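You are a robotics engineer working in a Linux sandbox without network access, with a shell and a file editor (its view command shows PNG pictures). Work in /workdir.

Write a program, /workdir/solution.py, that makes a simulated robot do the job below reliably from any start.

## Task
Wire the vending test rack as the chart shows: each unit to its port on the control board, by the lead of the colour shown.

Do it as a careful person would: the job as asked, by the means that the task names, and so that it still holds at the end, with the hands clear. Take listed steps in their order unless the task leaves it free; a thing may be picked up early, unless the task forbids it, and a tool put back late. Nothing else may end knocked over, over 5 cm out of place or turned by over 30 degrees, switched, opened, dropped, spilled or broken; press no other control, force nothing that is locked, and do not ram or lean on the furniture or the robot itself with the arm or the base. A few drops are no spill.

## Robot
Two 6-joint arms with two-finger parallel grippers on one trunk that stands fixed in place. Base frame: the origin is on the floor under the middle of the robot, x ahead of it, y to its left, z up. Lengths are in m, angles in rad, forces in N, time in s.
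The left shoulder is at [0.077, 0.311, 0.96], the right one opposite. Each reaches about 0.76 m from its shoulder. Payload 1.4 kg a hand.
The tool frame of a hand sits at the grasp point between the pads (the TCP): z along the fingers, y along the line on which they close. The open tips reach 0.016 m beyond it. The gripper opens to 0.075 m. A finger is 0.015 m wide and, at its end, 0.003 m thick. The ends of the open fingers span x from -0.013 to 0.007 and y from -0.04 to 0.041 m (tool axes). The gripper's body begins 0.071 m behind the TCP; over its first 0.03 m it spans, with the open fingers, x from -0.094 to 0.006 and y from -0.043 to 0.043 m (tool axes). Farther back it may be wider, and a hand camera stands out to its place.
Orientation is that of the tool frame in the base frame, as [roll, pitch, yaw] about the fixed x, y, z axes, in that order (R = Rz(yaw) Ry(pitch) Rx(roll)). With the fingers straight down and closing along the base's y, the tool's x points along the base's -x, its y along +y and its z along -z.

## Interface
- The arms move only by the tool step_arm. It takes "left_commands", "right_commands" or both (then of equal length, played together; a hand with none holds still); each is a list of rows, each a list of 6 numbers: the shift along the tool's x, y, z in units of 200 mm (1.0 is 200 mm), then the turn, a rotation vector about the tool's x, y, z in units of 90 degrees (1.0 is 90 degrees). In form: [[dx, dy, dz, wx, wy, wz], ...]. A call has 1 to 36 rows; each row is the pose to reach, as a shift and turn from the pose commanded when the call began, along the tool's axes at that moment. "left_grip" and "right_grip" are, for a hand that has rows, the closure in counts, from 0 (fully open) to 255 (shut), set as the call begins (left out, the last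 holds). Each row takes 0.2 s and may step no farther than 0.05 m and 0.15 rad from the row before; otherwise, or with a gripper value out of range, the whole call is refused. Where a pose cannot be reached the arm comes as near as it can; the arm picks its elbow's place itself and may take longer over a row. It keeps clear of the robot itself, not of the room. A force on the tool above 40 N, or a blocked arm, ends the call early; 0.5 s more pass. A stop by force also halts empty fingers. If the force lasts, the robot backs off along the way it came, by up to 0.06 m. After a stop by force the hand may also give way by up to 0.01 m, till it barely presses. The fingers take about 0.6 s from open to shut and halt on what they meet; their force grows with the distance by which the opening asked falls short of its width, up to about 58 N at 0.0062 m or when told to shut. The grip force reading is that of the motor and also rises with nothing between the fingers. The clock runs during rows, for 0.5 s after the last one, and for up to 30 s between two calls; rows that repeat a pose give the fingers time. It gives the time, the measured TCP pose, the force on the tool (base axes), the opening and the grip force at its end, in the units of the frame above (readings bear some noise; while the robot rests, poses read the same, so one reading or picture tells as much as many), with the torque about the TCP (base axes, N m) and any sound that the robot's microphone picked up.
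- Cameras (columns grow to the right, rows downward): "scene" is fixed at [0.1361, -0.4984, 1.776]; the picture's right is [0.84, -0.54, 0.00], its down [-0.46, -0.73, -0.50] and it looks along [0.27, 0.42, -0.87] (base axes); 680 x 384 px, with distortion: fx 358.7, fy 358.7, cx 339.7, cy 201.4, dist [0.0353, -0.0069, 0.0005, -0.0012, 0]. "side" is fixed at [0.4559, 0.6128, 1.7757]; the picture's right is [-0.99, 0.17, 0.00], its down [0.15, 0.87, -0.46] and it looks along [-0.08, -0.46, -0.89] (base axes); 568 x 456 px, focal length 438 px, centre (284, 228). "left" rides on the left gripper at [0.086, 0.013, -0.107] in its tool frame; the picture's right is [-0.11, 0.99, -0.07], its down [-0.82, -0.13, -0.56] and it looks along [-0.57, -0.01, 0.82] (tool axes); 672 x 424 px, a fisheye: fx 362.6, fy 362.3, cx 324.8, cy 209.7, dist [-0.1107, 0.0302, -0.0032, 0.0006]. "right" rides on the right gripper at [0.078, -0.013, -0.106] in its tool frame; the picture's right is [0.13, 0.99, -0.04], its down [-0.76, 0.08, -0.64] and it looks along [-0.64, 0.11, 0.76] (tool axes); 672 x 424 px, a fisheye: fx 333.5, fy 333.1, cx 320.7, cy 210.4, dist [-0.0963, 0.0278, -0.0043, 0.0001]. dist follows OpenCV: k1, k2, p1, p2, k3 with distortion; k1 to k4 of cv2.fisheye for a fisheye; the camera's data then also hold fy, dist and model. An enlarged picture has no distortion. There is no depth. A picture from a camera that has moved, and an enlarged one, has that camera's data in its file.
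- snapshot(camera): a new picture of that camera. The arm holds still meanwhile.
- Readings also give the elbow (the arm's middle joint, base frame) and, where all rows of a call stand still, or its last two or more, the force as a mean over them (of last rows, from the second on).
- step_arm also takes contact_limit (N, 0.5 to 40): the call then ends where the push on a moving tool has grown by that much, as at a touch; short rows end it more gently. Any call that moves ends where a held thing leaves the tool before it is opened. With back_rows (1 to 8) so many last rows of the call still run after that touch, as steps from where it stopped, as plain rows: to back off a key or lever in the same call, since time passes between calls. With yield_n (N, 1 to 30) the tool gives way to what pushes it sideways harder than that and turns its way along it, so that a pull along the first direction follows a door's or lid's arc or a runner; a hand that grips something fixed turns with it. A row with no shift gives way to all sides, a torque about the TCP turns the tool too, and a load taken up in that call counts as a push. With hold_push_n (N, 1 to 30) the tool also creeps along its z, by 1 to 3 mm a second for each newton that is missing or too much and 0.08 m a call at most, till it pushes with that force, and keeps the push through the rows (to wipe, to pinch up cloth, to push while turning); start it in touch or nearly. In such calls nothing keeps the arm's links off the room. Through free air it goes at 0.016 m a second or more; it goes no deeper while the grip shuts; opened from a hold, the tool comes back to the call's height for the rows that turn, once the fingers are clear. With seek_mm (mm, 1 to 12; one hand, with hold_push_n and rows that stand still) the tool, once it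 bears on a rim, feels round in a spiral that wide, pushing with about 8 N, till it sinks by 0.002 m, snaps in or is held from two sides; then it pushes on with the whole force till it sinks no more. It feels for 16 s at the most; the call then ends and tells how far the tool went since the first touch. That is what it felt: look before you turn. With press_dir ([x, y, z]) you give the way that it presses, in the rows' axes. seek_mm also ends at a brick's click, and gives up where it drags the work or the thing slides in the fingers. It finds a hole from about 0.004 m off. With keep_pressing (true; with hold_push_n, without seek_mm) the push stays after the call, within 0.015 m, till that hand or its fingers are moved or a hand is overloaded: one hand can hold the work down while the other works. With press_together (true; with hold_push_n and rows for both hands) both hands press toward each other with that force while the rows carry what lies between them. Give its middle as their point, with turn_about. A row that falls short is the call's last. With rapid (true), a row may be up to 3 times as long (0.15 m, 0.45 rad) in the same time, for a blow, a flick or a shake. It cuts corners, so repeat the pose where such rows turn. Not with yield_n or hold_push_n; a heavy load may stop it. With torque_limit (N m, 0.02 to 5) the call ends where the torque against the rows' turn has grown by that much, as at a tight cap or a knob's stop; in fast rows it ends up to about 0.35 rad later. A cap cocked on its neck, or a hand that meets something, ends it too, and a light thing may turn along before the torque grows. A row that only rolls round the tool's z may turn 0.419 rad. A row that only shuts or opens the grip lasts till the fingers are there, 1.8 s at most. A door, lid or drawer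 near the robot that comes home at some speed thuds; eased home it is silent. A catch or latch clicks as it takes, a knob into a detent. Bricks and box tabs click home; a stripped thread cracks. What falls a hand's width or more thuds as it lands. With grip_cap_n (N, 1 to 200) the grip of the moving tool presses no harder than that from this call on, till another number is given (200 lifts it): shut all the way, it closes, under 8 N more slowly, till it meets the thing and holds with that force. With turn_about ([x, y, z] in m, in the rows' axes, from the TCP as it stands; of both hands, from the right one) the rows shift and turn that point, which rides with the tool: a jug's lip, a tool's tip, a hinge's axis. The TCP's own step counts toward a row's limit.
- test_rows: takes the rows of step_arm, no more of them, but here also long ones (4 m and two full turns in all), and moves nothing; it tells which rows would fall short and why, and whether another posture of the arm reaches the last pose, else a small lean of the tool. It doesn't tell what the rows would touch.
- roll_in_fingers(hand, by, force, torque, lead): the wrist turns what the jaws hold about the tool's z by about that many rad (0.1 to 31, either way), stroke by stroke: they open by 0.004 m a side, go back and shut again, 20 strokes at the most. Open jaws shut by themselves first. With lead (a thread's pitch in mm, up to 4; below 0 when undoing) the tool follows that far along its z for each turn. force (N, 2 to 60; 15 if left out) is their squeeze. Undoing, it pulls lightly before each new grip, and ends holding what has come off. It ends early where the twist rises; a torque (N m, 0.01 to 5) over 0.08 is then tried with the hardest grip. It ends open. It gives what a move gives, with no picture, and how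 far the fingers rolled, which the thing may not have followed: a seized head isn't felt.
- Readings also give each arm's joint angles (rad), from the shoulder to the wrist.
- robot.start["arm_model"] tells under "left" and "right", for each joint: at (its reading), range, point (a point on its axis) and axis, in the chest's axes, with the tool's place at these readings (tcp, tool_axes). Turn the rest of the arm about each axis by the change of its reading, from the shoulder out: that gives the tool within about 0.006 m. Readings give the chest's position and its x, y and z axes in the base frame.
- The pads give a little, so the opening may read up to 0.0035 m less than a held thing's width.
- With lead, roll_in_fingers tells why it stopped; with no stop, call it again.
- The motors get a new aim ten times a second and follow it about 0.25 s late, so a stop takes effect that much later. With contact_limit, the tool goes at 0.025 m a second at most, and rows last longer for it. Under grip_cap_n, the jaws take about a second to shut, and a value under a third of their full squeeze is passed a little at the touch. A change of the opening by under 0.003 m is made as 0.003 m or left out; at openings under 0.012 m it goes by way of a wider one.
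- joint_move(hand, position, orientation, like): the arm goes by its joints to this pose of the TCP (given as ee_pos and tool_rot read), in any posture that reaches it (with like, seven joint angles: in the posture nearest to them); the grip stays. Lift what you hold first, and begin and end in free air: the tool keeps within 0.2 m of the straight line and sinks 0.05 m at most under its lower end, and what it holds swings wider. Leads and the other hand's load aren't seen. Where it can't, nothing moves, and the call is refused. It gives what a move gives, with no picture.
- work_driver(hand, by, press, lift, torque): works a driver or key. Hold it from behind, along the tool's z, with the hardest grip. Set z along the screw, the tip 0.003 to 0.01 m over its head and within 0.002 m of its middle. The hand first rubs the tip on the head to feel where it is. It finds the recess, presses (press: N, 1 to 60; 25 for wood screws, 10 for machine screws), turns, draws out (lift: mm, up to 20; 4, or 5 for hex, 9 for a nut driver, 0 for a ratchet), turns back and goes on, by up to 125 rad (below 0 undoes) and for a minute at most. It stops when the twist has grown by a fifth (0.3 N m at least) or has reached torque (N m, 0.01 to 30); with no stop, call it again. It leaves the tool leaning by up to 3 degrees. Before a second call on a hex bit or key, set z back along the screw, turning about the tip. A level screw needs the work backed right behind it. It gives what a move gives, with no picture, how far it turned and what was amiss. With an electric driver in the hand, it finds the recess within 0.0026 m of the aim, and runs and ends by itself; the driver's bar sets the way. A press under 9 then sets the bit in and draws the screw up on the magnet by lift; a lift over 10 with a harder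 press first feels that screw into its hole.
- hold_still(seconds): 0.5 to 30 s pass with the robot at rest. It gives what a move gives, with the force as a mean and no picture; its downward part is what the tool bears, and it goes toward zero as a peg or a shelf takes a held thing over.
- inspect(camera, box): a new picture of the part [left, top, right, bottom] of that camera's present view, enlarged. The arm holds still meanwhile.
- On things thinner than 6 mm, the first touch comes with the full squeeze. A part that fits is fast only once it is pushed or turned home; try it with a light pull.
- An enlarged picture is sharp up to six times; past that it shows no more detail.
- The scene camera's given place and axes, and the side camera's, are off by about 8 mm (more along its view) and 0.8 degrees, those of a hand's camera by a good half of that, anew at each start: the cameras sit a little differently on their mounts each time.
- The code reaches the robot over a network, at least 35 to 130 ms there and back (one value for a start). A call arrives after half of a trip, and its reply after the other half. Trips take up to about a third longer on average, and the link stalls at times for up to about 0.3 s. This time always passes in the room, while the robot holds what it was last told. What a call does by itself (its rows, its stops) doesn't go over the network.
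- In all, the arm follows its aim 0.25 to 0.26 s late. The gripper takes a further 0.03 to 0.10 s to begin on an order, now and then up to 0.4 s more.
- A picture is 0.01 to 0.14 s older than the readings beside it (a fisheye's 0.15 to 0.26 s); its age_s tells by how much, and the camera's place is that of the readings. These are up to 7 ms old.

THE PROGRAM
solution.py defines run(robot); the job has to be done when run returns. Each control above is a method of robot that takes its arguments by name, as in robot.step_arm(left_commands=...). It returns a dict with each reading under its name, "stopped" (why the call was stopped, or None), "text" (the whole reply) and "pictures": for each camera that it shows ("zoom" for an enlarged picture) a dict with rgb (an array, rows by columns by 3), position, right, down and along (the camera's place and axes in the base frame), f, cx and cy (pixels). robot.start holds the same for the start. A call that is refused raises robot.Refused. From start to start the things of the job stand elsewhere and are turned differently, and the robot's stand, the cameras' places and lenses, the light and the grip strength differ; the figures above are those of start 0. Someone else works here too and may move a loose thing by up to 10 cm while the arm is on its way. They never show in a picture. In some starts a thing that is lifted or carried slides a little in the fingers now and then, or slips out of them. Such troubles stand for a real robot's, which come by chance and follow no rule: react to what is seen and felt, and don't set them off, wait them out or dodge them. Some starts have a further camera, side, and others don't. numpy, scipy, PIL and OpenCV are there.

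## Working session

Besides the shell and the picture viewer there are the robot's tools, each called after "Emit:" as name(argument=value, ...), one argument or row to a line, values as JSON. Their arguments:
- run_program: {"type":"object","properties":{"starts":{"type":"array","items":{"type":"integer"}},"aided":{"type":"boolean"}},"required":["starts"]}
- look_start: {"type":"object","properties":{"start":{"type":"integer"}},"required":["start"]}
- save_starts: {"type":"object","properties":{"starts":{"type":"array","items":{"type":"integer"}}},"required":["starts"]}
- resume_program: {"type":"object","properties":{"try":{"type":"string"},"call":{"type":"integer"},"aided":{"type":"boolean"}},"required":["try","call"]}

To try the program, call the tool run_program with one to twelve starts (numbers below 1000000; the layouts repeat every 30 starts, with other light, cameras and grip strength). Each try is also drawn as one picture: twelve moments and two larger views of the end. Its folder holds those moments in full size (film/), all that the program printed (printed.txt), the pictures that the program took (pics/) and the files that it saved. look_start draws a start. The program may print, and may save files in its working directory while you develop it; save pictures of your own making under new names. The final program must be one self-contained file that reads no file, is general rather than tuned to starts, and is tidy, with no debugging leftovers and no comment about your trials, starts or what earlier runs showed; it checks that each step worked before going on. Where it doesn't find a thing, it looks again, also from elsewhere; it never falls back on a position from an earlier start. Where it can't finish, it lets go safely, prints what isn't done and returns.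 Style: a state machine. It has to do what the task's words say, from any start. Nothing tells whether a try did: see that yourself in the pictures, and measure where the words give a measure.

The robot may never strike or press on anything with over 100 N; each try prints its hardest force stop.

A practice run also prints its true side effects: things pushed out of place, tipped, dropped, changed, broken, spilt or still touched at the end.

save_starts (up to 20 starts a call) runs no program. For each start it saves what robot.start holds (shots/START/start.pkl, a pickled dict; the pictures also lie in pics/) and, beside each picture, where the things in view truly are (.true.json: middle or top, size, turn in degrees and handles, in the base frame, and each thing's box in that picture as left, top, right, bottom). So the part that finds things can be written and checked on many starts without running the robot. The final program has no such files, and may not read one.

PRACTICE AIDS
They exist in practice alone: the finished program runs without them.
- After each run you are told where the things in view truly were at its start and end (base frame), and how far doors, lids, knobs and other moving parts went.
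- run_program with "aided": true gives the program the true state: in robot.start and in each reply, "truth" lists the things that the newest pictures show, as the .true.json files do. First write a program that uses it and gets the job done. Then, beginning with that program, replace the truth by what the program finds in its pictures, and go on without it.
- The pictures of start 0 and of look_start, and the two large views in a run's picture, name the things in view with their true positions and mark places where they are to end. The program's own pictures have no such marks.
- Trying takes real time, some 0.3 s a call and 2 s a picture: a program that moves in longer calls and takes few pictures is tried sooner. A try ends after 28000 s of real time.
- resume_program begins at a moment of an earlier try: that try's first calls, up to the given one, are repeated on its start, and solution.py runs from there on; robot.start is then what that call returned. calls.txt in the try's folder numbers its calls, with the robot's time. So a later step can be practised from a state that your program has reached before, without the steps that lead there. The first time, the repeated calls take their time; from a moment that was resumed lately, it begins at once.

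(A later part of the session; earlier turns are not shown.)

Emit:
run_program(
  starts=[8,29,1,15,0,3],
  aided=true,
)

```text
start 8: the program ran to its end; ended at 189 s after 148 calls; force stops 0; side effects: none; picture: runs/027_start8/film.png
truly, at the start (base frame, m): yellow lead middle [0.596, 0.333, 0.745]; yellow plug middle [0.704, 0.33, 0.749], turned -111.0 degrees; yellow plug middle [0.679, 0.264, 0.749], turned -111.0 degrees; blue lead middle [0.325, 0.113, 0.745]; blue plug middle [0.407, 0.146, 0.749], turned -91.0 degrees; blue plug middle [0.406, 0.076, 0.749], turned -91.0 degrees; green lead middle [0.327, -0.118, 0.745]; green plug middle [0.409, -0.084, 0.749], turned -91.0 degrees; green plug middle [0.408, -0.154, 0.749], turned -91.0 degrees; white lead middle [0.583, -0.266, 0.745]; white plug middle [0.689, -0.225, 0.749], turned -87.0 degrees; white plug middle [0.693, -0.295, 0.749], turned -87.0 degrees; red lead middle [0.545, -0.519, 0.742]; red plug middle [0.648, -0.456, 0.749], turned -75.0 degrees; red plug middle [0.666, -0.524, 0.749], turned -75.0 degrees; vending test rack middle [0.504, 0.02, 0.805], turned -91.0 degrees
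truly, at the end (base frame, m): yellow lead middle [0.481, 0.425, 0.747]; yellow plug middle [0.546, 0.506, 0.749], turned -63.0 degrees; blue lead middle [0.325, 0.113, 0.745]; blue plug middle [0.407, 0.146, 0.749], turned -91.0 degrees; blue plug middle [0.406, 0.076, 0.749], turned -91.0 degrees; green lead middle [0.327, -0.118, 0.745]; green plug middle [0.409, -0.084, 0.749], turned -91.0 degrees; green plug middle [0.408, -0.154, 0.749], turned -91.0 degrees; white lead middle [0.481, -0.406, 0.746]; white plug middle [0.583, -0.404, 0.749], turned -101.0 degrees; white plug middle [0.591, -0.435, 0.749], turned -90.0 degrees; red lead middle [0.545, -0.519, 0.742]; red plug middle [0.648, -0.456, 0.749], turned -75.0 degrees; red plug middle [0.666, -0.524, 0.749], turned -75.0 degrees; wiring chart middle [0.699, 0.014, 0.875], turned -90.0 degrees; vending test rack middle [0.504, 0.02, 0.805], turned -91.0 degrees

start 29: the program ran to its end; ended at 164 s after 127 calls; force stops 0; side effects: none; picture: runs/027_start29/film.png
truly, at the start (base frame, m): yellow lead middle [0.606, 0.246, 0.746]; yellow plug middle [0.67, 0.333, 0.75], turned -55.0 degrees; yellow plug middle [0.71, 0.275, 0.75], turned -55.0 degrees; blue lead middle [0.357, 0.149, 0.746]; blue plug middle [0.436, 0.187, 0.75], turned -88.0 degrees; blue plug middle [0.439, 0.117, 0.75], turned -88.0 degrees; green lead middle [0.338, -0.13, 0.746]; green plug middle [0.414, -0.085, 0.75], turned -82.0 degrees; green plug middle [0.423, -0.154, 0.75], turned -82.0 degrees; white lead middle [0.589, -0.312, 0.746]; white plug middle [0.69, -0.245, 0.75], turned -98.0 degrees; white plug middle [0.68, -0.315, 0.75], turned -99.0 degrees; red lead middle [0.611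, -0.511, 0.745]; red plug middle [0.695, -0.424, 0.75], turned -60.0 degrees; red plug middle [0.729, -0.484, 0.75], turned -60.0 degrees; vending test rack middle [0.534, 0.02, 0.806], turned -89.0 degrees
truly, at the end (base frame, m): yellow lead middle [0.495, 0.422, 0.749]; yellow plug middle [0.612, 0.44, 0.753], turned -110.0 degrees; yellow plug middle [0.57, 0.348, 0.75], turned -107.0 degrees; blue lead middle [0.357, 0.149, 0.746]; blue plug middle [0.436, 0.187, 0.75], turned -88.0 degrees; blue plug middle [0.439, 0.117, 0.75], turned -88.0 degrees; green lead middle [0.338, -0.13, 0.746]; green plug middle [0.414, -0.085, 0.75], turned -82.0 degrees; green plug middle [0.423, -0.154, 0.75], turned -82.0 degrees; white lead middle [0.53, -0.468, 0.748]; white plug middle [0.622, -0.394, 0.75], turned -95.0 degrees; white plug middle [0.447, -0.41, 0.75], turned 32.0 degrees; red lead middle [0.611, -0.511, 0.745]; red plug middle [0.694, -0.424, 0.75], turned -60.0 degrees; red plug middle [0.729, -0.484, 0.75], turned -60.0 degrees; wiring chart middle [0.718, 0.006, 0.876], turned -87.0 degrees

start 1: the program ran to its end; ended at 98 s after 73 calls; force stops 0; side effects: none; picture: runs/027_start1/film.png
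truly, at the start (base frame, m): yellow lead middle [0.605, 0.386, 0.741]; yellow plug middle [0.684, 0.422, 0.745], turned -64.0 degrees; yellow plug middle [0.714, 0.359, 0.745], turned -64.0 degrees; blue lead middle [0.413, 0.141, 0.741]; blue plug middle [0.488, 0.188, 0.745], turned -82.0 degrees; blue plug middle [0.498, 0.118, 0.745], turned -82.0 degrees; green lead middle [0.427, -0.077, 0.741]; green plug middle [0.505, -0.036, 0.745], turned -85.0 degrees; green plug middle [0.511, -0.105, 0.745], turned -85.0 degrees; white lead middle [0.681, -0.253, 0.741]; white plug middle [0.785, -0.208, 0.745], turned -85.0 degrees; white plug middle [0.791, -0.278, 0.745], turned -85.0 degrees; red lead middle [0.76, -0.512, 0.731]; red plug middle [0.835, -0.422, 0.745], turned -55.0 degrees; red plug middle [0.876, -0.479, 0.745], turned -55.0 degrees
truly, at the end (base frame, m): yellow lead middle [0.556, 0.521, 0.742]; yellow plug middle [0.675, 0.466, 0.747], turned -114.0 degrees; yellow plug middle [0.45, 0.432, 0.745], turned 172.0 degrees; blue lead middle [0.413, 0.141, 0.741]; blue plug middle [0.488, 0.188, 0.745], turned -82.0 degrees; blue plug middle [0.498, 0.118, 0.745], turned -82.0 degrees; green lead middle [0.427, -0.077, 0.741]; green plug middle [0.505, -0.036, 0.745], turned -85.0 degrees; green plug middle [0.511, -0.105, 0.745], turned -85.0 degrees; white lead middle [0.681, -0.253, 0.741]; white plug middle [0.785, -0.208, 0.745], turned -85.0 degrees; white plug middle [0.791, -0.278, 0.745], turned -85.0 degrees; red lead middle [0.76, -0.512, 0.731]; red plug middle [0.835, -0.422, 0.745], turned -55.0 degrees; red plug middle [0.876, -0.479, 0.745], turned -55.0 degrees; vending test rack middle [0.613, 0.048, 0.801], turned -88.0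 degrees

start 15: the program ran to its end; ended at 161 s after 127 calls; force stops 0; side effects: none; picture: runs/027_start15/film.png
truly, at the start (base frame, m): yellow lead middle [0.562, 0.346, 0.744]; yellow plug middle [0.628, 0.431, 0.749], turned -57.0 degrees; yellow plug middle [0.666, 0.373, 0.749], turned -57.0 degrees; blue lead middle [0.312, 0.168, 0.744]; blue plug middle [0.398, 0.189, 0.749], turned -100.0 degrees; blue plug middle [0.386, 0.12, 0.749], turned -100.0 degrees; green lead middle [0.331, -0.028, 0.744]; green plug middle [0.419, -0.023, 0.749], turned -110.0 degrees; green plug middle [0.396, -0.089, 0.749], turned -110.0 degrees; white lead middle [0.627, -0.281, 0.746]; white plug middle [0.739, -0.242, 0.749], turned -98.0 degrees; white plug middle [0.73, -0.312, 0.749], turned -98.0 degrees; red lead middle [0.594, -0.343, 0.744]; red plug middle [0.713, -0.364, 0.749], turned -117.0 degrees; red plug middle [0.682, -0.427, 0.749], turned -117.0 degrees
truly, at the end (base frame, m): yellow lead middle [0.447, 0.483, 0.747]; yellow plug middle [0.534, 0.534, 0.749], turned -82.0 degrees; yellow plug middle [0.556, 0.48, 0.751], turned -68.0 degrees; blue lead middle [0.312, 0.168, 0.744]; blue plug middle [0.398, 0.189, 0.749], turned -100.0 degrees; blue plug middle [0.386, 0.12, 0.749], turned -100.0 degrees; green lead middle [0.331, -0.028, 0.744]; green plug middle [0.419, -0.023, 0.749], turned -110.0 degrees; green plug middle [0.396, -0.089, 0.749], turned -110.0 degrees; white lead middle [0.55, -0.396, 0.747]; white plug middle [0.659, -0.341, 0.753], turned -87.0 degrees; white plug middle [0.466, -0.325, 0.749], turned 41.0 degrees; red lead middle [0.591, -0.348, 0.744]; red plug middle [0.711,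 -0.364, 0.749], turned -113.0 degrees; red plug middle [0.681, -0.426, 0.749], turned -116.0 degrees; wiring chart middle [0.704, 0.046, 0.875], turned -86.0 degrees

start 0: the program ran to its end; ended at 152 s after 123 calls; force stops 0; side effects: none; picture: runs/027_start0/film.png
truly, at the start (base frame, m): yellow lead middle [0.387, 0.415, 0.741]; yellow plug middle [0.453, 0.5, 0.745], turned -57.0 degrees; yellow plug middle [0.491, 0.442, 0.745], turned -57.0 degrees; blue lead middle [0.314, 0.175, 0.741]; blue plug middle [0.396, 0.21, 0.745], turned -90.0 degrees; blue plug middle [0.395, 0.14, 0.745], turned -90.0 degrees; green lead middle [0.325, -0.036, 0.741]; green plug middle [0.404, 0.004, 0.745], turned -86.0 degrees; green plug middle [0.409, -0.066, 0.745], turned -86.0 degrees; white lead middle [0.61, -0.132, 0.74]; white plug middle [0.723, -0.141, 0.745], turned -113.0 degrees; white plug middle [0.696, -0.205, 0.745], turned -113.0 degrees; red lead middle [0.594, -0.445, 0.738]; red plug middle [0.688, -0.37, 0.745], turned -68.0 degrees; red plug middle [0.715, -0.435, 0.745], turned -68.0 degrees
truly, at the end (base frame, m): yellow lead middle [0.437, 0.545, 0.683]; yellow plug middle [0.422, 0.548, 0.522], turned -17.0 degrees; yellow plug middle [0.559, 0.5, 0.747], turned -149.0 degrees; blue lead middle [0.314, 0.175, 0.741]; blue plug middle [0.396, 0.21, 0.745], turned -90.0 degrees; blue plug middle [0.395, 0.14, 0.745], turned -90.0 degrees; green lead middle [0.325, -0.036, 0.741]; green plug middle [0.404, 0.004, 0.745], turned -86.0 degrees; green plug middle [0.409, -0.066, 0.745], turned -86.0 degrees; white lead middle [0.501, -0.274, 0.781]; white plug middle [0.607, -0.338, 0.745], turned -60.0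 degrees; white plug middle [0.532, -0.32, 0.745], turned -140.0 degrees; red lead middle [0.594, -0.445, 0.738]; red plug middle [0.688, -0.37, 0.745], turned -68.0 degrees; red plug middle [0.715, -0.435, 0.745], turned -68.0 degrees; vending test rack middle [0.49, 0.077, 0.8], turned -85.0 degrees

start 3: the program ran to its end; ended at 208 s after 164 calls; force stops 0; side effects: none; picture: runs/027_start3/film.png
truly, at the start (base frame, m): yellow lead middle [0.667, 0.417, 0.734]; yellow plug middle [0.774, 0.426, 0.739], turned -104.0 degrees; yellow plug middle [0.758, 0.358, 0.739], turned -104.0 degrees; blue lead middle [0.354, 0.133, 0.734]; blue plug middle [0.436, 0.166, 0.739], turned -92.0 degrees; blue plug middle [0.434, 0.096, 0.739], turned -91.0 degrees; green lead middle [0.341, 0.009, 0.734]; green plug middle [0.427, 0.03, 0.739], turned -100.0 degrees; green plug middle [0.415, -0.039, 0.739], turned -100.0 degrees; white lead middle [0.505, -0.281, 0.734]; white plug middle [0.616, -0.257, 0.739], turned -96.0 degrees; white plug middle [0.609, -0.327, 0.739], turned -96.0 degrees; red lead middle [0.574, -0.451, 0.734]; red plug middle [0.69, -0.418, 0.739], turned -91.0 degrees; red plug middle [0.689, -0.488, 0.739], turned -91.0 degrees; vending test rack middle [0.534, 0.071, 0.794], turned -91.0 degrees
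truly, at the end (base frame, m): yellow lead middle [0.505, 0.534, 0.735]; yellow plug middle [0.636, 0.488, 0.741], turned -126.0 degrees; yellow plug middle [0.425, 0.418, 0.739], turned 160.0 degrees; blue lead middle [0.354, 0.133, 0.734]; blue plug middle [0.436, 0.166, 0.739], turned -92.0 degrees; blue plug middle [0.434, 0.096, 0.739], turned -91.0 degrees; green lead middle [0.341, 0.009, 0.734]; green plug middle [0.427, 0.03, 0.739], turned -100.0 degrees; green plug middle [0.415, -0.039, 0.739], turned -100.0 degrees; white lead middle [0.495, -0.295, 0.736]; white plug middle [0.564, -0.338, 0.74], turned -100.0 degrees; white plug middle [0.609, -0.328, 0.739], turned -96.0 degrees; red lead middle [0.574, -0.451, 0.734]; red plug middle [0.69, -0.418, 0.739], turned -91.0 degrees; red plug middle [0.689, -0.488, 0.739], turned -91.0 degrees; vending test rack middle [0.534, 0.071, 0.794], turned -91.0 degrees
```

```bash
cd /workdir; ls runs | tail -20; wc -l dev/p*.py
```

```text
025_start10
025_start11
025_start14
025_start15
025_start21
025_start26
025_start27
025_start29
025_start3
025_start8
025_start9
026_start1
026_start21
026_start29
027_start0
027_start1
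027_start15
027_start29
027_start3
027_start8
  173 dev/p1_geom.py
  146 dev/p2_rack.py
   98 dev/p3_chart.py
  221 dev/p4_plug.py
  254 dev/p5_arm.py
   79 dev/p6_scene.py
  177 dev/p7_hand.py
  432 dev/p8_job.py
 1580 total
```

```bash
cd /workdir; cat dev/p7_hand.py
```

```text
# ---------------------------------------------------------------------------------------------- what a hand can do

def hold_at(lean):
    """The hand's pose against a plug that it holds by the rear of the body, with the fingertips off the table."""
    return pose([-0.016 * np.sin(lean), 0, 0.016 * np.cos(lean) - 0.0013], tool_axes(0, lean))


class Grasp:
    def __init__(self, plug, twist, hold, opening):
        self.plug, self.twist, self.hold, self.opening = plug, twist, hold, opening

    def tool(self):
        return level(self.plug[:3, 3], heading_of(self.plug)) @ self.twist @ self.hold


class Hand(Arm):
    """An arm that knows the scene and keeps clear of it."""

    def __init__(self, robot, name, scene):
        super().__init__(robot, name)
        self.scene = scene
        self.hold = self.hook = None
        self.failed_grasps = []

    @property
    def held(self):
        return self.tool @ inv(self.hold)

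    def mirrored(self, x, y, z, heading, lean):
        """A pose given for the left hand (angles in degrees), as this hand takes it on its own side."""
        return self.within_reach(pose([x, self.side * y, z], tool_axes(self.side * heading * DEG, lean * DEG)))

    def travel(self, target, step=0.04, **options):
        """Goes to a pose, rising as far as it takes to pass over what is in the way."""
        ends, ways = np.array([self.aim, target]), []
        gaps = self.scene.room(self, ends, self.width)
        for height in (0, 0.08, 0.12, 0.16, 0.2, 0.25, 0.3):
            raised = [self.within_reach(shifted(T, UP * max(0, height - T[2, 3]))) for T in ends]
            poses = np.array(route([ends[0], *raised, target], 0.015))
            from_ends = norm(poses[:, None, :3, 3] - ends[:, :3, 3])
            wanted = np.minimum(0.025, (gaps - 0.003 + 0.1 * from_ends).min(1))
            ways.append((min(0, (self.scene.room(self, poses, self.width) - wanted).min()), raised))
            if ways[-1][0] == 0:
                break
        return self.move(*max(ways, key=lambda way: way[0])[1], target, step=step, **options)

    def park(self):
        place = self.base @ pose([0.28, 0.45 * self.side, 1.0], tool_axes(0, 20 * DEG))
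        if norm(np.r_[difference(self.aim, place)]) > 0.05:
            self.travel(place)

    def close_up(self, plug):
        distance = norm(plug[:3, 3] - (self.tool @ self.mount)[:3, 3])
        return self.look(plug[:3, 3], np.clip(0.04 / distance, 0.16, 0.3))

    def confirm(self, lead, plug, reach=0.015):
        """A closer look at a plug that should lie about here. Gives its pose and how sure that is."""
        guesses = [level([*plug[:2, 3], PLUG_HEIGHT], heading_of(plug) + turn * DEG) for turn in (0, -15, 15)]
        return lying_plug(self.close_up(plug), lead.colour, lead.shape, guesses, reach)

    def plan_grasp(self, plug, width, others, leans, yaws, goals, tilts=(0, -13, 13)):
        """The best grasp on a plug with which the hand can bring it to a goal (the earlier ones are preferred),
        and that goal; or None. Grasps like those that have failed are shunned."""
        holds = np.array([hold_at(lean * DEG) for lean in leans])
        ends = (np.array(goals) @ holds[:, None]).reshape(-1, 4, 4)
        served = (self.solve(ends)[1] & (self.scene.room(self, ends, width) > 0.001)).reshape(len(holds), -1)
        choices = np.array(list(itertools.product(np.flatnonzero(served.any(1)), yaws, tilts)))
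        if not len(choices):
            return None
        for opening in width + np.array([0.022, 0.013]):
            grasps = [Grasp(plug, pose(rotation=rot(UP * yaw * DEG) @ rot(AHEAD * tilt * DEG)), holds[k], opening)
                      for k, yaw, tilt in choices]
            tools = np.array([grasp.tool() for grasp in grasps])
            room = np.min([self.scene.room(self, [shifted(T, UP * rise) for T in tools], opening, others)
                           for rise in (0, 0.03, 0.06)], 0)
            goal = served.argmax(1)[choices[:, 0]]
            askew = np.abs(wrap(2 * choices[:, 1] * DEG)) / 2 + np.abs(choices[:, 2]) * DEG
            cost = 0.1 * choices[:, 0] + askew + 0.3 * goal + 2 * (np.abs(choices[:, 1]) > 90)
            cost = cost - 80 * np.minimum(room, 0.014) + 0.5 * ~self.solve(tools, 0.1)[1]
            for failed in self.failed_near(plug):
                cost += np.exp(-(norm(rotvec(tools[:, :3, :3] @ failed[:3, :3].T)) / 0.2) ** 2)
            cost[(room < 0.004) | ~self.solve(tools, 0.045)[1]] = np.inf
            if np.isfinite(cost.min()):
                return grasps[np.argmin(cost)], goals[goal[np.argmin(cost)]]
        return None

    def failed_near(self, plug):
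        return [tool for tool in self.failed_grasps if norm((tool - plug)[:2, 3]) < 0.02]

    def has_plug(self, shape):
        return 0.0105 < self.width < shape.width + 0.0015

    def measure_hold(self, lead):
        """Looks how the plug sits in the fingers. False if it is not seen there."""
        if not self.has_plug(lead.shape):
            return False
        view = self.close_up(self.held)
        plug, score = held_plug(view, lead.colour, lead.shape, self.held)
        if score < 0.42 or filling(view, lead.colour, lead.shape, plug) < 0.25:
            return False
        self.hold = inv(plug) @ self.tool
        return True

    def can_insert(self):
        """The plug sits so that fingers, gripper and camera stay clear when it goes home."""
        return self.hold[0, 3] < -0.003 and 31 * DEG < np.arcsin(self.hold[0, 2]) < 54 * DEG

    def pull(self, *waypoints):
        """Draws a lead along in short stages. False as soon as it holds the hand back."""
        for stage in route([self.aim, *waypoints], 0.045):
            if self.move(stage, step=0.025) or self.lag > 0.028:
                return False
        return True

    def press(self, plug, force, sideways=0.0):
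        """Pushes the held plug ahead with this force. Bearing down as well keeps the rack's ends from sliding,
        and the arm's aim near the hand."""
        on_feet = force * (0.5 + 0.5 * abs(plug[1, 3]) / FOOT_Y)
        least = max(0.1 * force * (force > 9), (on_feet - SLIDING_FORCE) / FOOT_FRICTION)
        for down in np.arange(least, least + 13):
            angles = self.loaded(plug @ self.hold, plug[:3, 3] + BODY_HALF * AHEAD, [force, sideways, -down])
            if norm((self.true_pose(angles)[0] - self.tool)[:3, 3]) < 0.16 or down > 0.55 * force:
                break
        return self.drive([(self.command + angles) / 2, angles, angles])

    def tip_rack(self):
        """Hooks the shut fingers behind the rack's top and draws it forward till its rear feet are off the table."""
        leans = np.arange(14, 45, 3) * DEG
        hooks = [pose(TOP_EDGES[self.name], tool_axes(0, lean)) @ pose([-0.006, 0, 0.01]) for lean in leans]
        reached = self.solve([shifted(hook, 0.012 * AHEAD) for hook in hooks], 0.15)[1]
        self.hook = hooks[np.argmax(reached) if reached.any() else -1]
        self.travel(shifted(self.hook, [0.012, 0, 0.04]), width=0.012)
        self.move(shifted(self.hook, 0.012 * AHEAD), shifted(self.hook, -0.006 * AHEAD), step=0.012, rest=1)
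        self.hook = shifted(self.hook, (self.tool - self.hook)[0, 3] * AHEAD)
        way = -AHEAD - UP * max(0, np.tan(np.arcsin(self.hook[0, 2]) - 22 * DEG))
        force, drawn = 7.0, 0.0
        while force <= 18 and drawn < 0.017:
            target = shifted(self.hook, [-drawn - 0.002, 0, 0.5 * drawn])
            if self.drive([self.loaded(target, target[:3, 3], force * way)] * 2):
                break
            before, drawn = drawn, (self.hook - self.tool)[0, 3]
            force += drawn - before < 0.0025

    def lower_rack(self):
        self.drive(np.linspace(self.command, self.solve([shifted(self.hook, 0.012 * AHEAD)], 0.01)[0][0], 18))
        self.move(shifted(self.aim, 0.06 * UP), step=0.02)
        self.hook = None

    def tug(self):
        """Pulls a caught lead away from the rack's corner, with care. True once it gives."""
        rotation, force = self.aim[:3, :3], 5.0
        for _ in range(24):
            place = self.tool[:3, 3]
            way = unit(place - [0.08, 0.3 * self.side, 0])
            stopped = self.drive([self.loaded(pose(place + 0.002 * way, rotation), place, force * way)] * 3)
            gained = (self.tool[:3, 3] - place) @ way
            force += 1.5 * (gained < 0.006)
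            if stopped or force > 14 or self.lag < 0.015:
                break
        free = not stopped and self.lag < 0.015
        self.move(pose(self.tool[:3, 3], rotation))
        return free

    def in_socket(self, lead, socket):
        """The pose of this lead's plug in a socket, or None if none is seen there."""
        view, home = self.close_up(seat(socket)), seat(socket)
        guesses = [shifted(home, -AHEAD * out) for out in (0, 0.004, 0.008)]
        score, plug = match_plug(view, lead.colour, lead.shape, guesses, 0.003)
        plug, support = fit_plug(view, lead.colour, lead.shape, plug, home, np.r_[0.01, 0.001, 1e-4, [0.02] * 3])
        return plug if min(score, support) > 0.3 and filling(view, lead.colour, lead.shape, plug) > 0.4 else None

    def let_go(self, retreat):
        self.grip(min(OPEN, self.width + 0.014))
        self.hold = None
        self.move(shifted(self.aim, retreat), step=0.015, rest=1)
```

```bash
cd /workdir; cat dev/p8_job.py
```

```text
# ---------------------------------------------------------------------------------------------- the job

# Poses of the left hand as (x, y, z, heading, lean); the right hand mirrors them.
FIRST_SIGHTS = ((0.38, 0.1, 0.94, 0, 28), (0.3, 0.15, 0.97, -10, 35), (0.44, 0.1, 0.97, -15, 30))
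RACK_SIGHTS = ((-0.1, 0, 0.13, 0, 38), (-0.09, 0.13, 0.12, -10, 38), (-0.1, 0.28, 0.17, -30, 25),
               (0.04, 0.42, 0.16, 0, 15), (-0.09, 0.14, 0.24, -5, 15))
CHART_SIGHTS = ((-0.07, 0.03, 0.32, 0, 55), (-0.1, 0.12, 0.36, -10, 50), (-0.04, -0.03, 0.34, -5, 45))
LOOKOUTS = (((-0.06, 0.15, 0.25, 0, 5), (-0.1, 0.13, 0)), ((0.04, 0.33, 0.25, 0, 25), (0.15, 0.36, 0)),
            ((0.04, 0.48, 0.25, -10, 25), (0.1, 0.46, 0)), ((-0.03, 0.3, 0.24, -10, 12), (-0.07, 0.29, 0)),
            ((0.1, 0.33, 0.26, -65, 20), (0.15, 0.29, 0)), ((-0.05, 0.03, 0.2, -20, 20), (-0.09, 0.03, 0)),
            ((0.2, 0.3, 0.36, 0, 25), (0.2, 0.3, 0)))
SOCKET_SIGHTS = ((-0.035, 0, 0.13, 32), (-0.03, 0.04, 0.16, 20), (-0.045, -0.04, 0.12, 36))
HOIST_HEIGHT = 0.43
SEARCH = 0.0015 * np.array([(0, 0), (0, 0), (0, 1), (0, -1), (1, 0), (-1, 0)])
FLEX = 0.00022
HOME_WITHIN = 0.0026
PICKS_PER_LEAD = 12


class Lead:
    def __init__(self, unit_name, colour, port):
        self.unit, self.colour, self.port = unit_name, colour, port
        self.shape = ROUND if port in ROUND_SOCKETS else FLAT
        self.span = SOCKETS[unit_name] - SOCKETS[port]
        self.picks = 0


class Job:
    """The state machine. Each state does one step, checks it and returns the next state."""

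    def __init__(self, robot):
        self.scene = Scene()
        self.hands = [Hand(robot, name, self.scene) for name in ("left", "right")]
        self.hand = self.hands[0]
        self.leads = []
        self.lead = self.socket = self.grasp = self.goal = None
        self.cables, self.misses, self.freeings = [], 0, 0
        self.latched, self.standing_out, self.reviewed = set(), set(), set()
        self.repushes = dict.fromkeys(SOCKETS, 0)

    def use(self, hand):
        for other in self.hands:
            if other is not hand:
                other.park()
        self.hand = hand
        return hand

    def open_sockets(self, lead):
        return [socket for socket in (lead.port, lead.unit) if socket not in self.scene.filled]

    def sight_rack(self):
        """Places the hand against the rack anew. If the rack was moved, all else is moved in its frame."""
        hand = self.hand
        rack = track_rack(hand.look(np.array([0, np.clip(hand.tool[1, 3], -0.22, 0.21), SOCKET_HEIGHT]), 0.75))
        if rack is None:
            rack = find_rack(hand.picture([0, -0.2], 1.0))
        if rack is None:
            return False
        before = hand.base, hand.tool
        hand.anchor(rack)
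        if norm((hand.tool - before[1])[:3, 3]) > 0.015:
            change = hand.base @ inv(before[0])
            self.scene.carry_over(change)
            for other in self.hands:
                if other is not hand:
                    other.base = change @ other.base
        return True

    def calibrate(self):
        """Finds the rack with each hand, and from several sights of it how the arm and its camera truly stand."""
        for hand in self.hands:
            self.use(hand)
            sights, views = [], []
            for group in (FIRST_SIGHTS, RACK_SIGHTS):
                for sight in group:
                    hand.move(hand.mirrored(*sight), rest=1)
                    views.append(hand.picture([0, -0.2], 1.0))
                    rack = find_rack(views[-1])
                    if rack is not None:
                        sights.append((hand.angles, inv(rack) @ views[-1].camera))
                    if sights and group is FIRST_SIGHTS:
                        break
                if group is RACK_SIGHTS:
                    hand.centre_camera(views)
                if not sights or not hand.calibrate(sights):
                    return self.finish
        return self.study_chart

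    def study_chart(self):
        for hand, sight in itertools.product(self.hands[::-1], CHART_SIGHTS):
            self.use(hand).travel(hand.mirrored(*sight))
            view = hand.look(np.array([0.2, 0, 0.12]), 0.8)
            self.scene.chart = find_chart(view)
            rows = None if self.scene.chart is None else read_chart(view, self.scene.chart)
            if rows:
                self.leads = sorted((Lead(*row) for row in rows), key=lambda lead: abs(lead.span))
                return self.survey
        return self.finish

    def look_out(self, lookout):
        self.hand.travel(self.hand.mirrored(*lookout[0]), width=OPEN)
        return self.hand.look(np.multiply(lookout[1], [1, self.hand.side, 1]), 0.85)

    def survey(self):
        views = []
        for hand in self.hands[::-1]:
            self.use(hand)
            views += [self.look_out(lookout) for lookout in LOOKOUTS[:3]]
        self.scene.table_middle[:2], self.scene.table_radius = find_table(views)
        for lead in self.leads:
            found = [hit for view in views for hit in find_plugs(view, lead.colour, lead.shape, self.scene.hidden)]
            self.scene.loose[lead.colour] = [plug for plug, sureness in distinct(found)[:2] if sureness > SURE]
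        return self.choose_lead

    def choose_lead(self):
        """Goes on with the first lead that is not done. When none is left, every plug gets a last look."""
        for self.lead in self.leads:
            if self.open_sockets(self.lead) and self.lead.picks < PICKS_PER_LEAD:
                self.lead.picks += 1
                self.use(self.hands[SOCKETS[self.lead.unit] < 0])
                return self.locate
        for self.socket in sorted(self.scene.filled - self.reviewed, key=SOCKETS.get):
            self.lead = next(lead for lead in self.leads if self.socket in (lead.port, lead.unit))
            self.use(self.hands[SOCKETS[self.lead.unit] < 0])
            self.reviewed.add(self.socket)
            return self.check
        return self.finish

    def locate(self):
        """Finds the lead's loose plugs and their cables, looking first where they were last."""
        hand, lead, scene = self.hand, self.lead, self.scene
        wanted, found, self.cables = len(self.open_sockets(lead)), [], []
        last = np.mean([plug[:3, 3] for plug in scene.loose[lead.colour] or [seat(lead.unit)]], 0) * [1, hand.side, 1]
        for lookout in sorted(LOOKOUTS, key=lambda lookout: norm(last - lookout[1])):
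            view = self.look_out(lookout)
            for hit in find_plugs(view, lead.colour, lead.shape, scene.hidden)[:4]:
                if len(found) < wanted and len(distinct(found + [hit])) > len(found):
                    hit = hit if hit[1] > SURE + 0.1 else hand.confirm(lead, hit[0])
                    if hit[1] > SURE:
                        found = distinct(found + [hit])
                        self.cables.append(trace_cable(view, lead.colour, hit[0]))
            if len(found) == wanted:
                break
        scene.loose[lead.colour] = [plug for plug, _ in found]
        if not found:
            lead.picks += 4
            return self.choose_lead
        return self.plan

    def pairs(self):
        """The loose plugs, each with the socket that leaves the cable uncrossed, in the order of work."""
        lead, plugs, sockets = self.lead, self.scene.loose[self.lead.colour], self.open_sockets(self.lead)
        if len(plugs) < len(sockets) and in_front(plugs[0]):
            return [(plugs[0], min(sockets, key=lambda socket: abs(SOCKETS[socket] - plugs[0][1, 3])))]
        leftward = np.cross(UP, sum(plug[:3, 0] for plug in plugs))
        pairs = list(zip(sorted(plugs, key=lambda plug: np.sign(lead.span) * plug[:3, 3] @ leftward), sockets))
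        short_of_unit = sum(plug[1, 3] - SOCKETS[socket] for plug, socket in pairs) * lead.span < 0
        return pairs[::-1] if short_of_unit and all(map(in_front, plugs)) else pairs

    def plan(self):
        """Picks the plug to take next and where it goes: to a socket if it can, else to a better place."""
        hand, lead, pairs = self.hand, self.lead, self.pairs()
        trials = [(*pairs[0], (40, 43, 37), (0, -12, 12, -24, 24), [seat(pairs[0][1])])]
        for turn, (plug, socket) in itertools.product((0, 180), pairs):
            y = SOCKETS[socket] if in_front(plug) else hand.side * (0.23 if socket == lead.port else 0.3)
            heading = wrap(heading_of(plug) / 2 + np.pi) if turn else hand.side * 0.25 * (not in_front(plug))
            yaws = turn + np.array([0, -12, 12, -24, 24, -35, 35, -45, 45])
            trials.append((plug, None, (30, 20, 40, 10, 47, 0, -10), yaws, [level([-0.07, y, PLUG_HEIGHT], heading)]))
        for plug, self.socket, leans, yaws, goals in trials:
            planned = hand.plan_grasp(plug, lead.shape.width, self.scene.others(plug), leans, yaws, goals)
            if planned:
                self.grasp, self.goal = planned
                return self.pick
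        return self.drag

    def drag(self):
        """Draws a plug that cannot be grasped where it lies into the open, by its cable."""
        hand, lead = self.hand, self.lead
        for index, cable in itertools.product(range(6, 38, 3), self.cables):
            if index + 2 >= len(cable):
                continue
            point, along = cable[index] + 0.0015 * UP, cable[index - 2] - cable[index + 2]
            heading = np.arctan2(along[1], along[0])
            if in_front(pose(cable[0])):
                goal = level(point + [-0.1 - cable[0, 0], -0.02 * hand.side, 0.01], heading / 2)
            else:
                nearer = max(0.06, norm((cable[0] - hand.shoulder)[:2]) - 0.57)
                goal = level([point[0] - nearer, hand.side * np.clip(abs(point[1]), 0.39, 0.46), 0.012], heading / 2)
            planned = hand.plan_grasp(level(point, heading), 2 * CABLE_RADIUS, self.scene.others(None),
                                      (30, 40, 20, 46), (0, -20, 20, -40, 40, -55, 55), [goal], tilts=[0])
            if planned:
                break
        else:
            lead.picks += 4
            return self.choose_lead
        self.grasp = grasp = planned[0]
        hand.travel(shifted(grasp.tool(), 0.03 * UP), width=grasp.opening)
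        if not hand.settle(shifted(grasp.tool(), 0.004 * UP), 0.005):
            return self.withdraw
        hand.drive([hand.loaded(shifted(grasp.tool(), -0.003 * UP), point, -2 * UP)] * 2)
        hand.grip(0)
        if not hand.pull(shifted(grasp.tool(), 0.025 * UP), shifted(goal @ grasp.hold, 0.015 * UP), goal @ grasp.hold):
            return self.put_back
        hand.let_go(0.05 * UP)
        return self.choose_lead

    def pick(self):
        """Comes down on the plug in stages, looking where it lies each time, and grips it."""
        hand, lead, grasp = self.hand, self.lead, self.grasp
        rest = [plug for plug in self.scene.loose[lead.colour] if plug is not grasp.plug]
        hand.travel(shifted(grasp.tool(), 0.045 * UP), width=grasp.opening)
        for height, reach, within in ((0.018, 0.015, 0.01), (0, 0.006, 0.0022)):
            plug, sureness = hand.confirm(lead, grasp.plug, reach)
            if sureness > (LIKELY if norm((plug - grasp.plug)[:2, 3]) < reach / 2 else SURE + 0.05):
                grasp.plug = plug
            elif height and not hand.failed_near(grasp.plug):
                return self.withdraw
            if height and not hand.solve([grasp.tool()], 0)[1][0]:
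                return self.drag
            if not hand.settle(shifted(grasp.tool(), height * UP), within):
                return self.withdraw
        hand.grip(0)
        hand.hold = grasp.hold
        if not hand.has_plug(lead.shape):
            return self.withdraw
        hand.move(shifted(hand.aim, 0.03 * UP - 0.008 * hand.held[:3, 0]), step=0.015)
        self.scene.loose[lead.colour] = rest
        self.misses = self.freeings = 0
        return self.carry if in_front(grasp.plug) or len(self.open_sockets(lead)) == 1 else self.hoist

    def withdraw(self):
        """Gives up a grasp, so that another is tried next."""
        self.hand.failed_grasps.append(self.grasp.tool())
        self.hand.let_go(0.05 * UP)
        return self.choose_lead

    def hoist(self):
        """Lifts the lead till it hangs free."""
        hand, side = self.hand, self.hand.side
        x, y = hand.held[:2, 3] * [1, side]
        lifts = [level([x - 0.03, side * (y + 0.02), 0.2], heading_of(hand.held) / 2),
                 level([min(x, 0.16), side * max(y, 0.41), HOIST_HEIGHT], 0)]
        hangs = hand.pull(shifted(hand.aim, 0.1 * UP), *[hand.within_reach(T @ hold_at(40 * DEG)) for T in lifts])
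        return self.land if hangs else self.free

    def land(self):
        """Takes the hanging lead round the rack's end and lands its other plug in front."""
        hand, side = self.hand, self.hand.side
        if not hand.has_plug(self.lead.shape):
            return self.recover
        landing = side * 0.24 if self.socket else self.goal[1, 3]
        way = [(-0.04, side * 0.4, HOIST_HEIGHT), (-0.02, landing, HOIST_HEIGHT), (-0.06, landing, 0.24)]
        way = [hand.within_reach(pose(place) @ hold_at(40 * DEG)) for place in way]
        if hand.move(*way[:2], step=0.02, rest=5) or hand.move(way[2], step=0.012):
            return self.recover
        self.scene.loose[self.lead.colour] = []
        return self.carry

    def free(self):
        """The cable is caught under the rack: the other hand tips the rack while this one draws the lead out."""
        hand, helper = self.hand, self.hands[self.hand.side > 0]
        slack = shifted(self.grasp.tool(), [-0.01, 0, 0.04])
        hand.move(slack, step=0.02)
        self.freeings += 1
        if self.freeings % 2:
            helper.tip_rack()
        aside = pose([np.clip(slack[0, 3], 0.12, 0.2), 0.46 * hand.side, 0.05], slack[:3, :3])
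        above = level([0.13, 0.42 * hand.side, HOIST_HEIGHT], 0) @ hold_at(40 * DEG)
        hand.pull(hand.within_reach(aside))
        hand.move(pose(hand.tool[:3, 3], hand.aim[:3, :3]))
        length = norm(hand.tool[:3, 3] - [0.1, 0.3 * hand.side, 0])
        free = hand.pull(pose([0.13, (0.3 + 0.5 * length) * hand.side, max(0.8 * length, 0.06)], slack[:3, :3]), above)
        free = free or hand.tug() and hand.pull(above)
        if helper.hook is not None:
            helper.lower_rack()
            helper.park()
        return self.land if free else self.free if self.freeings < 3 else self.put_back

    def put_back(self):
        hand = self.hand
        hand.move(shifted(self.grasp.tool(), 0.07 * UP), self.grasp.tool(), step=0.02)
        hand.let_go(0.05 * UP)
        self.lead.picks = PICKS_PER_LEAD
        return self.choose_lead

    def carry(self):
        hand, shape = self.hand, self.lead.shape
        offset = -(shape.nose + 0.012) * AHEAD if self.socket else 0.03 * UP
        hand.travel(shifted(self.goal, offset + 0.015 * (UP - AHEAD)) @ hand.hold, step=0.02)
        if not hand.has_plug(shape) or self.socket and not self.sight_rack():
            return self.recover
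        hand.measure_hold(self.lead)
        hand.correct(shifted(self.goal, offset) @ hand.hold)
        return self.align if self.socket else self.lay_down

    def lay_down(self):
        hand = self.hand
        hand.correct(shifted(self.goal, 0.002 * UP) @ hand.hold)
        self.scene.loose[self.lead.colour].append(hand.held)
        hand.let_go(0.05 * UP)
        return self.choose_lead

    def recover(self):
        """Puts down what is left in the fingers, to take it anew."""
        hand = self.hand
        hand.hold = hold_at(35 * DEG)
        self.socket, self.goal = None, pose([-0.07, np.clip(hand.tool[1, 3], -0.3, 0.3), PLUG_HEIGHT])
        hand.travel(shifted(self.goal, 0.03 * UP) @ hand.hold, step=0.02)
        return self.lay_down

    def align(self):
        """Brings the plug's tip just before the socket, a little to one side or another after a miss."""
        hand, shape = self.hand, self.lead.shape
        if self.misses >= len(SEARCH) or not hand.measure_hold(self.lead) or not hand.can_insert():
            return self.recover
        self.goal = shifted(seat(self.socket), np.r_[0, SEARCH[self.misses]] + 0.0006 * UP)
        for gap in (0.007, 0.004, 0.003, 0.0025, 0.002):
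            hand.correct(shifted(self.goal, -(shape.nose + gap) * AHEAD) @ hand.hold)
            if not self.sight_rack():
                return self.recover
            if gap < 0.005 and norm((apply(hand.held, shape.tip) - self.goal[:3, 3])[1:]) < 0.0011:
                return self.enter
        return self.back_out

    def depth(self):
        """How far the held plug's nose is in its socket."""
        return apply(self.hand.held, self.lead.shape.tip)[0]

    def press(self, force, sideways=0.0):
        along = self.hand.held[0, 3] - self.goal[0, 3] + 0.002 * (force > 0)
        return self.hand.press(shifted(self.goal, along * AHEAD), force, sideways)

    def enter(self):
        hand, shape = self.hand, self.lead.shape
        hand.snaps = 0
        hand.correct(shifted(self.goal, (0.002 - shape.nose) * AHEAD) @ hand.hold, step=0.003)
        for force in (3, 6, 9):
            self.press(force)
            if force > 3 and self.sight_rack() and self.depth() > 0.002:
                return self.push
        self.press(0)
        return self.back_out

    def back_out(self):
        hand = self.hand
        self.misses += 1
        for force in (-4, -8, -12):
            if self.depth() > 0.003:
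                self.press(force)
        hand.move(shifted(self.goal, -(self.lead.shape.nose + 0.013) * AHEAD) @ hand.hold, rest=1)
        return self.align

    def push(self):
        """Pushes harder and harder, at last with a wiggle, till the plug snaps in or the rack gives way."""
        hand, nose = self.hand, self.lead.shape.nose
        for force in range(10, 25 if self.repushes[self.socket] > 1 else 23, 2):
            wiggle = 2 * (force > 14) * (-1) ** (force // 2)
            if hand.snaps or self.press(force, wiggle) or self.depth() > nose + 0.003 + FLEX * force:
                break
        self.press(3)
        if hand.snaps:
            self.latched.add(self.socket)
        elif self.socket not in self.latched and self.sight_rack() and self.depth() < nose - 0.002:
            return self.back_out
        self.press(-2)
        self.press(0)
        hand.let_go([-0.015, 0, 0.04])
        return self.check

    def look_at_socket(self, lead, socket):
        """The pose of the plug in this socket, or None if none is seen there from any of three places."""
        hand = self.hand
        for x, y, z, lean in SOCKET_SIGHTS:
            hand.travel(hand.within_reach(pose([x, SOCKETS[socket] + y, z], tool_axes(0, lean * DEG))), rest=1)
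            plug = hand.in_socket(lead, socket) if self.sight_rack() else None
            if plug is not None:
                return plug
        return None

    def check(self):
        """Looks whether the plug is home. One that stands out or has not snapped in is pushed again."""
        lead, socket = self.lead, self.socket
        plug = self.look_at_socket(lead, socket)
        self.scene.filled.discard(socket)
        self.standing_out.discard(socket)
        if plug is None and socket in self.reviewed:
            self.latched.discard(socket)
            self.reviewed.discard(socket)
        if plug is not None:
            if plug[0, 3] < -BODY_HALF - HOME_WITHIN:
                self.standing_out.add(socket)
            if socket not in self.latched - self.standing_out and self.repushes[socket] < 3:
                self.repushes[socket] += 1
                self.grasp = Grasp(pose(plug[:3, 3]), np.eye(4), hold_at(40 * DEG), lead.shape.width + 0.013)
                return self.regrip
        if plug is not None or socket in self.latched:
            self.scene.filled.add(socket)
        return self.choose_lead

    def regrip(self):
        hand, grasp = self.hand, self.grasp
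        hand.travel(shifted(grasp.tool(), [-0.012, 0, 0.03]), width=grasp.opening)
        for height in (0.012, 0, 0):
            if not self.sight_rack():
                return self.check
            hand.correct(shifted(grasp.tool(), height * UP))
        hand.grip(0)
        if not hand.has_plug(self.lead.shape):
            hand.let_go([-0.015, 0, 0.04])
            return self.check
        hand.hold, hand.snaps = inv(grasp.plug) @ hand.tool, 0
        self.goal, self.misses = seat(self.socket), 0
        return self.push

    def finish(self):
        self.use(None)
        if not self.leads:
            print("Nothing is wired: the rack or its chart could not be made out.")
        for lead in self.leads:
            for socket in (lead.port, lead.unit):
                if socket not in self.scene.filled - self.standing_out:
                    print(f"Not done: the {lead.colour} lead is not home in {socket}.")


def in_front(plug):
    return plug[0, 3] < -0.015 and abs(plug[1, 3]) < 0.34


def run(robot):
    state = Job(robot).calibrate
    while state:
        state = state()
```

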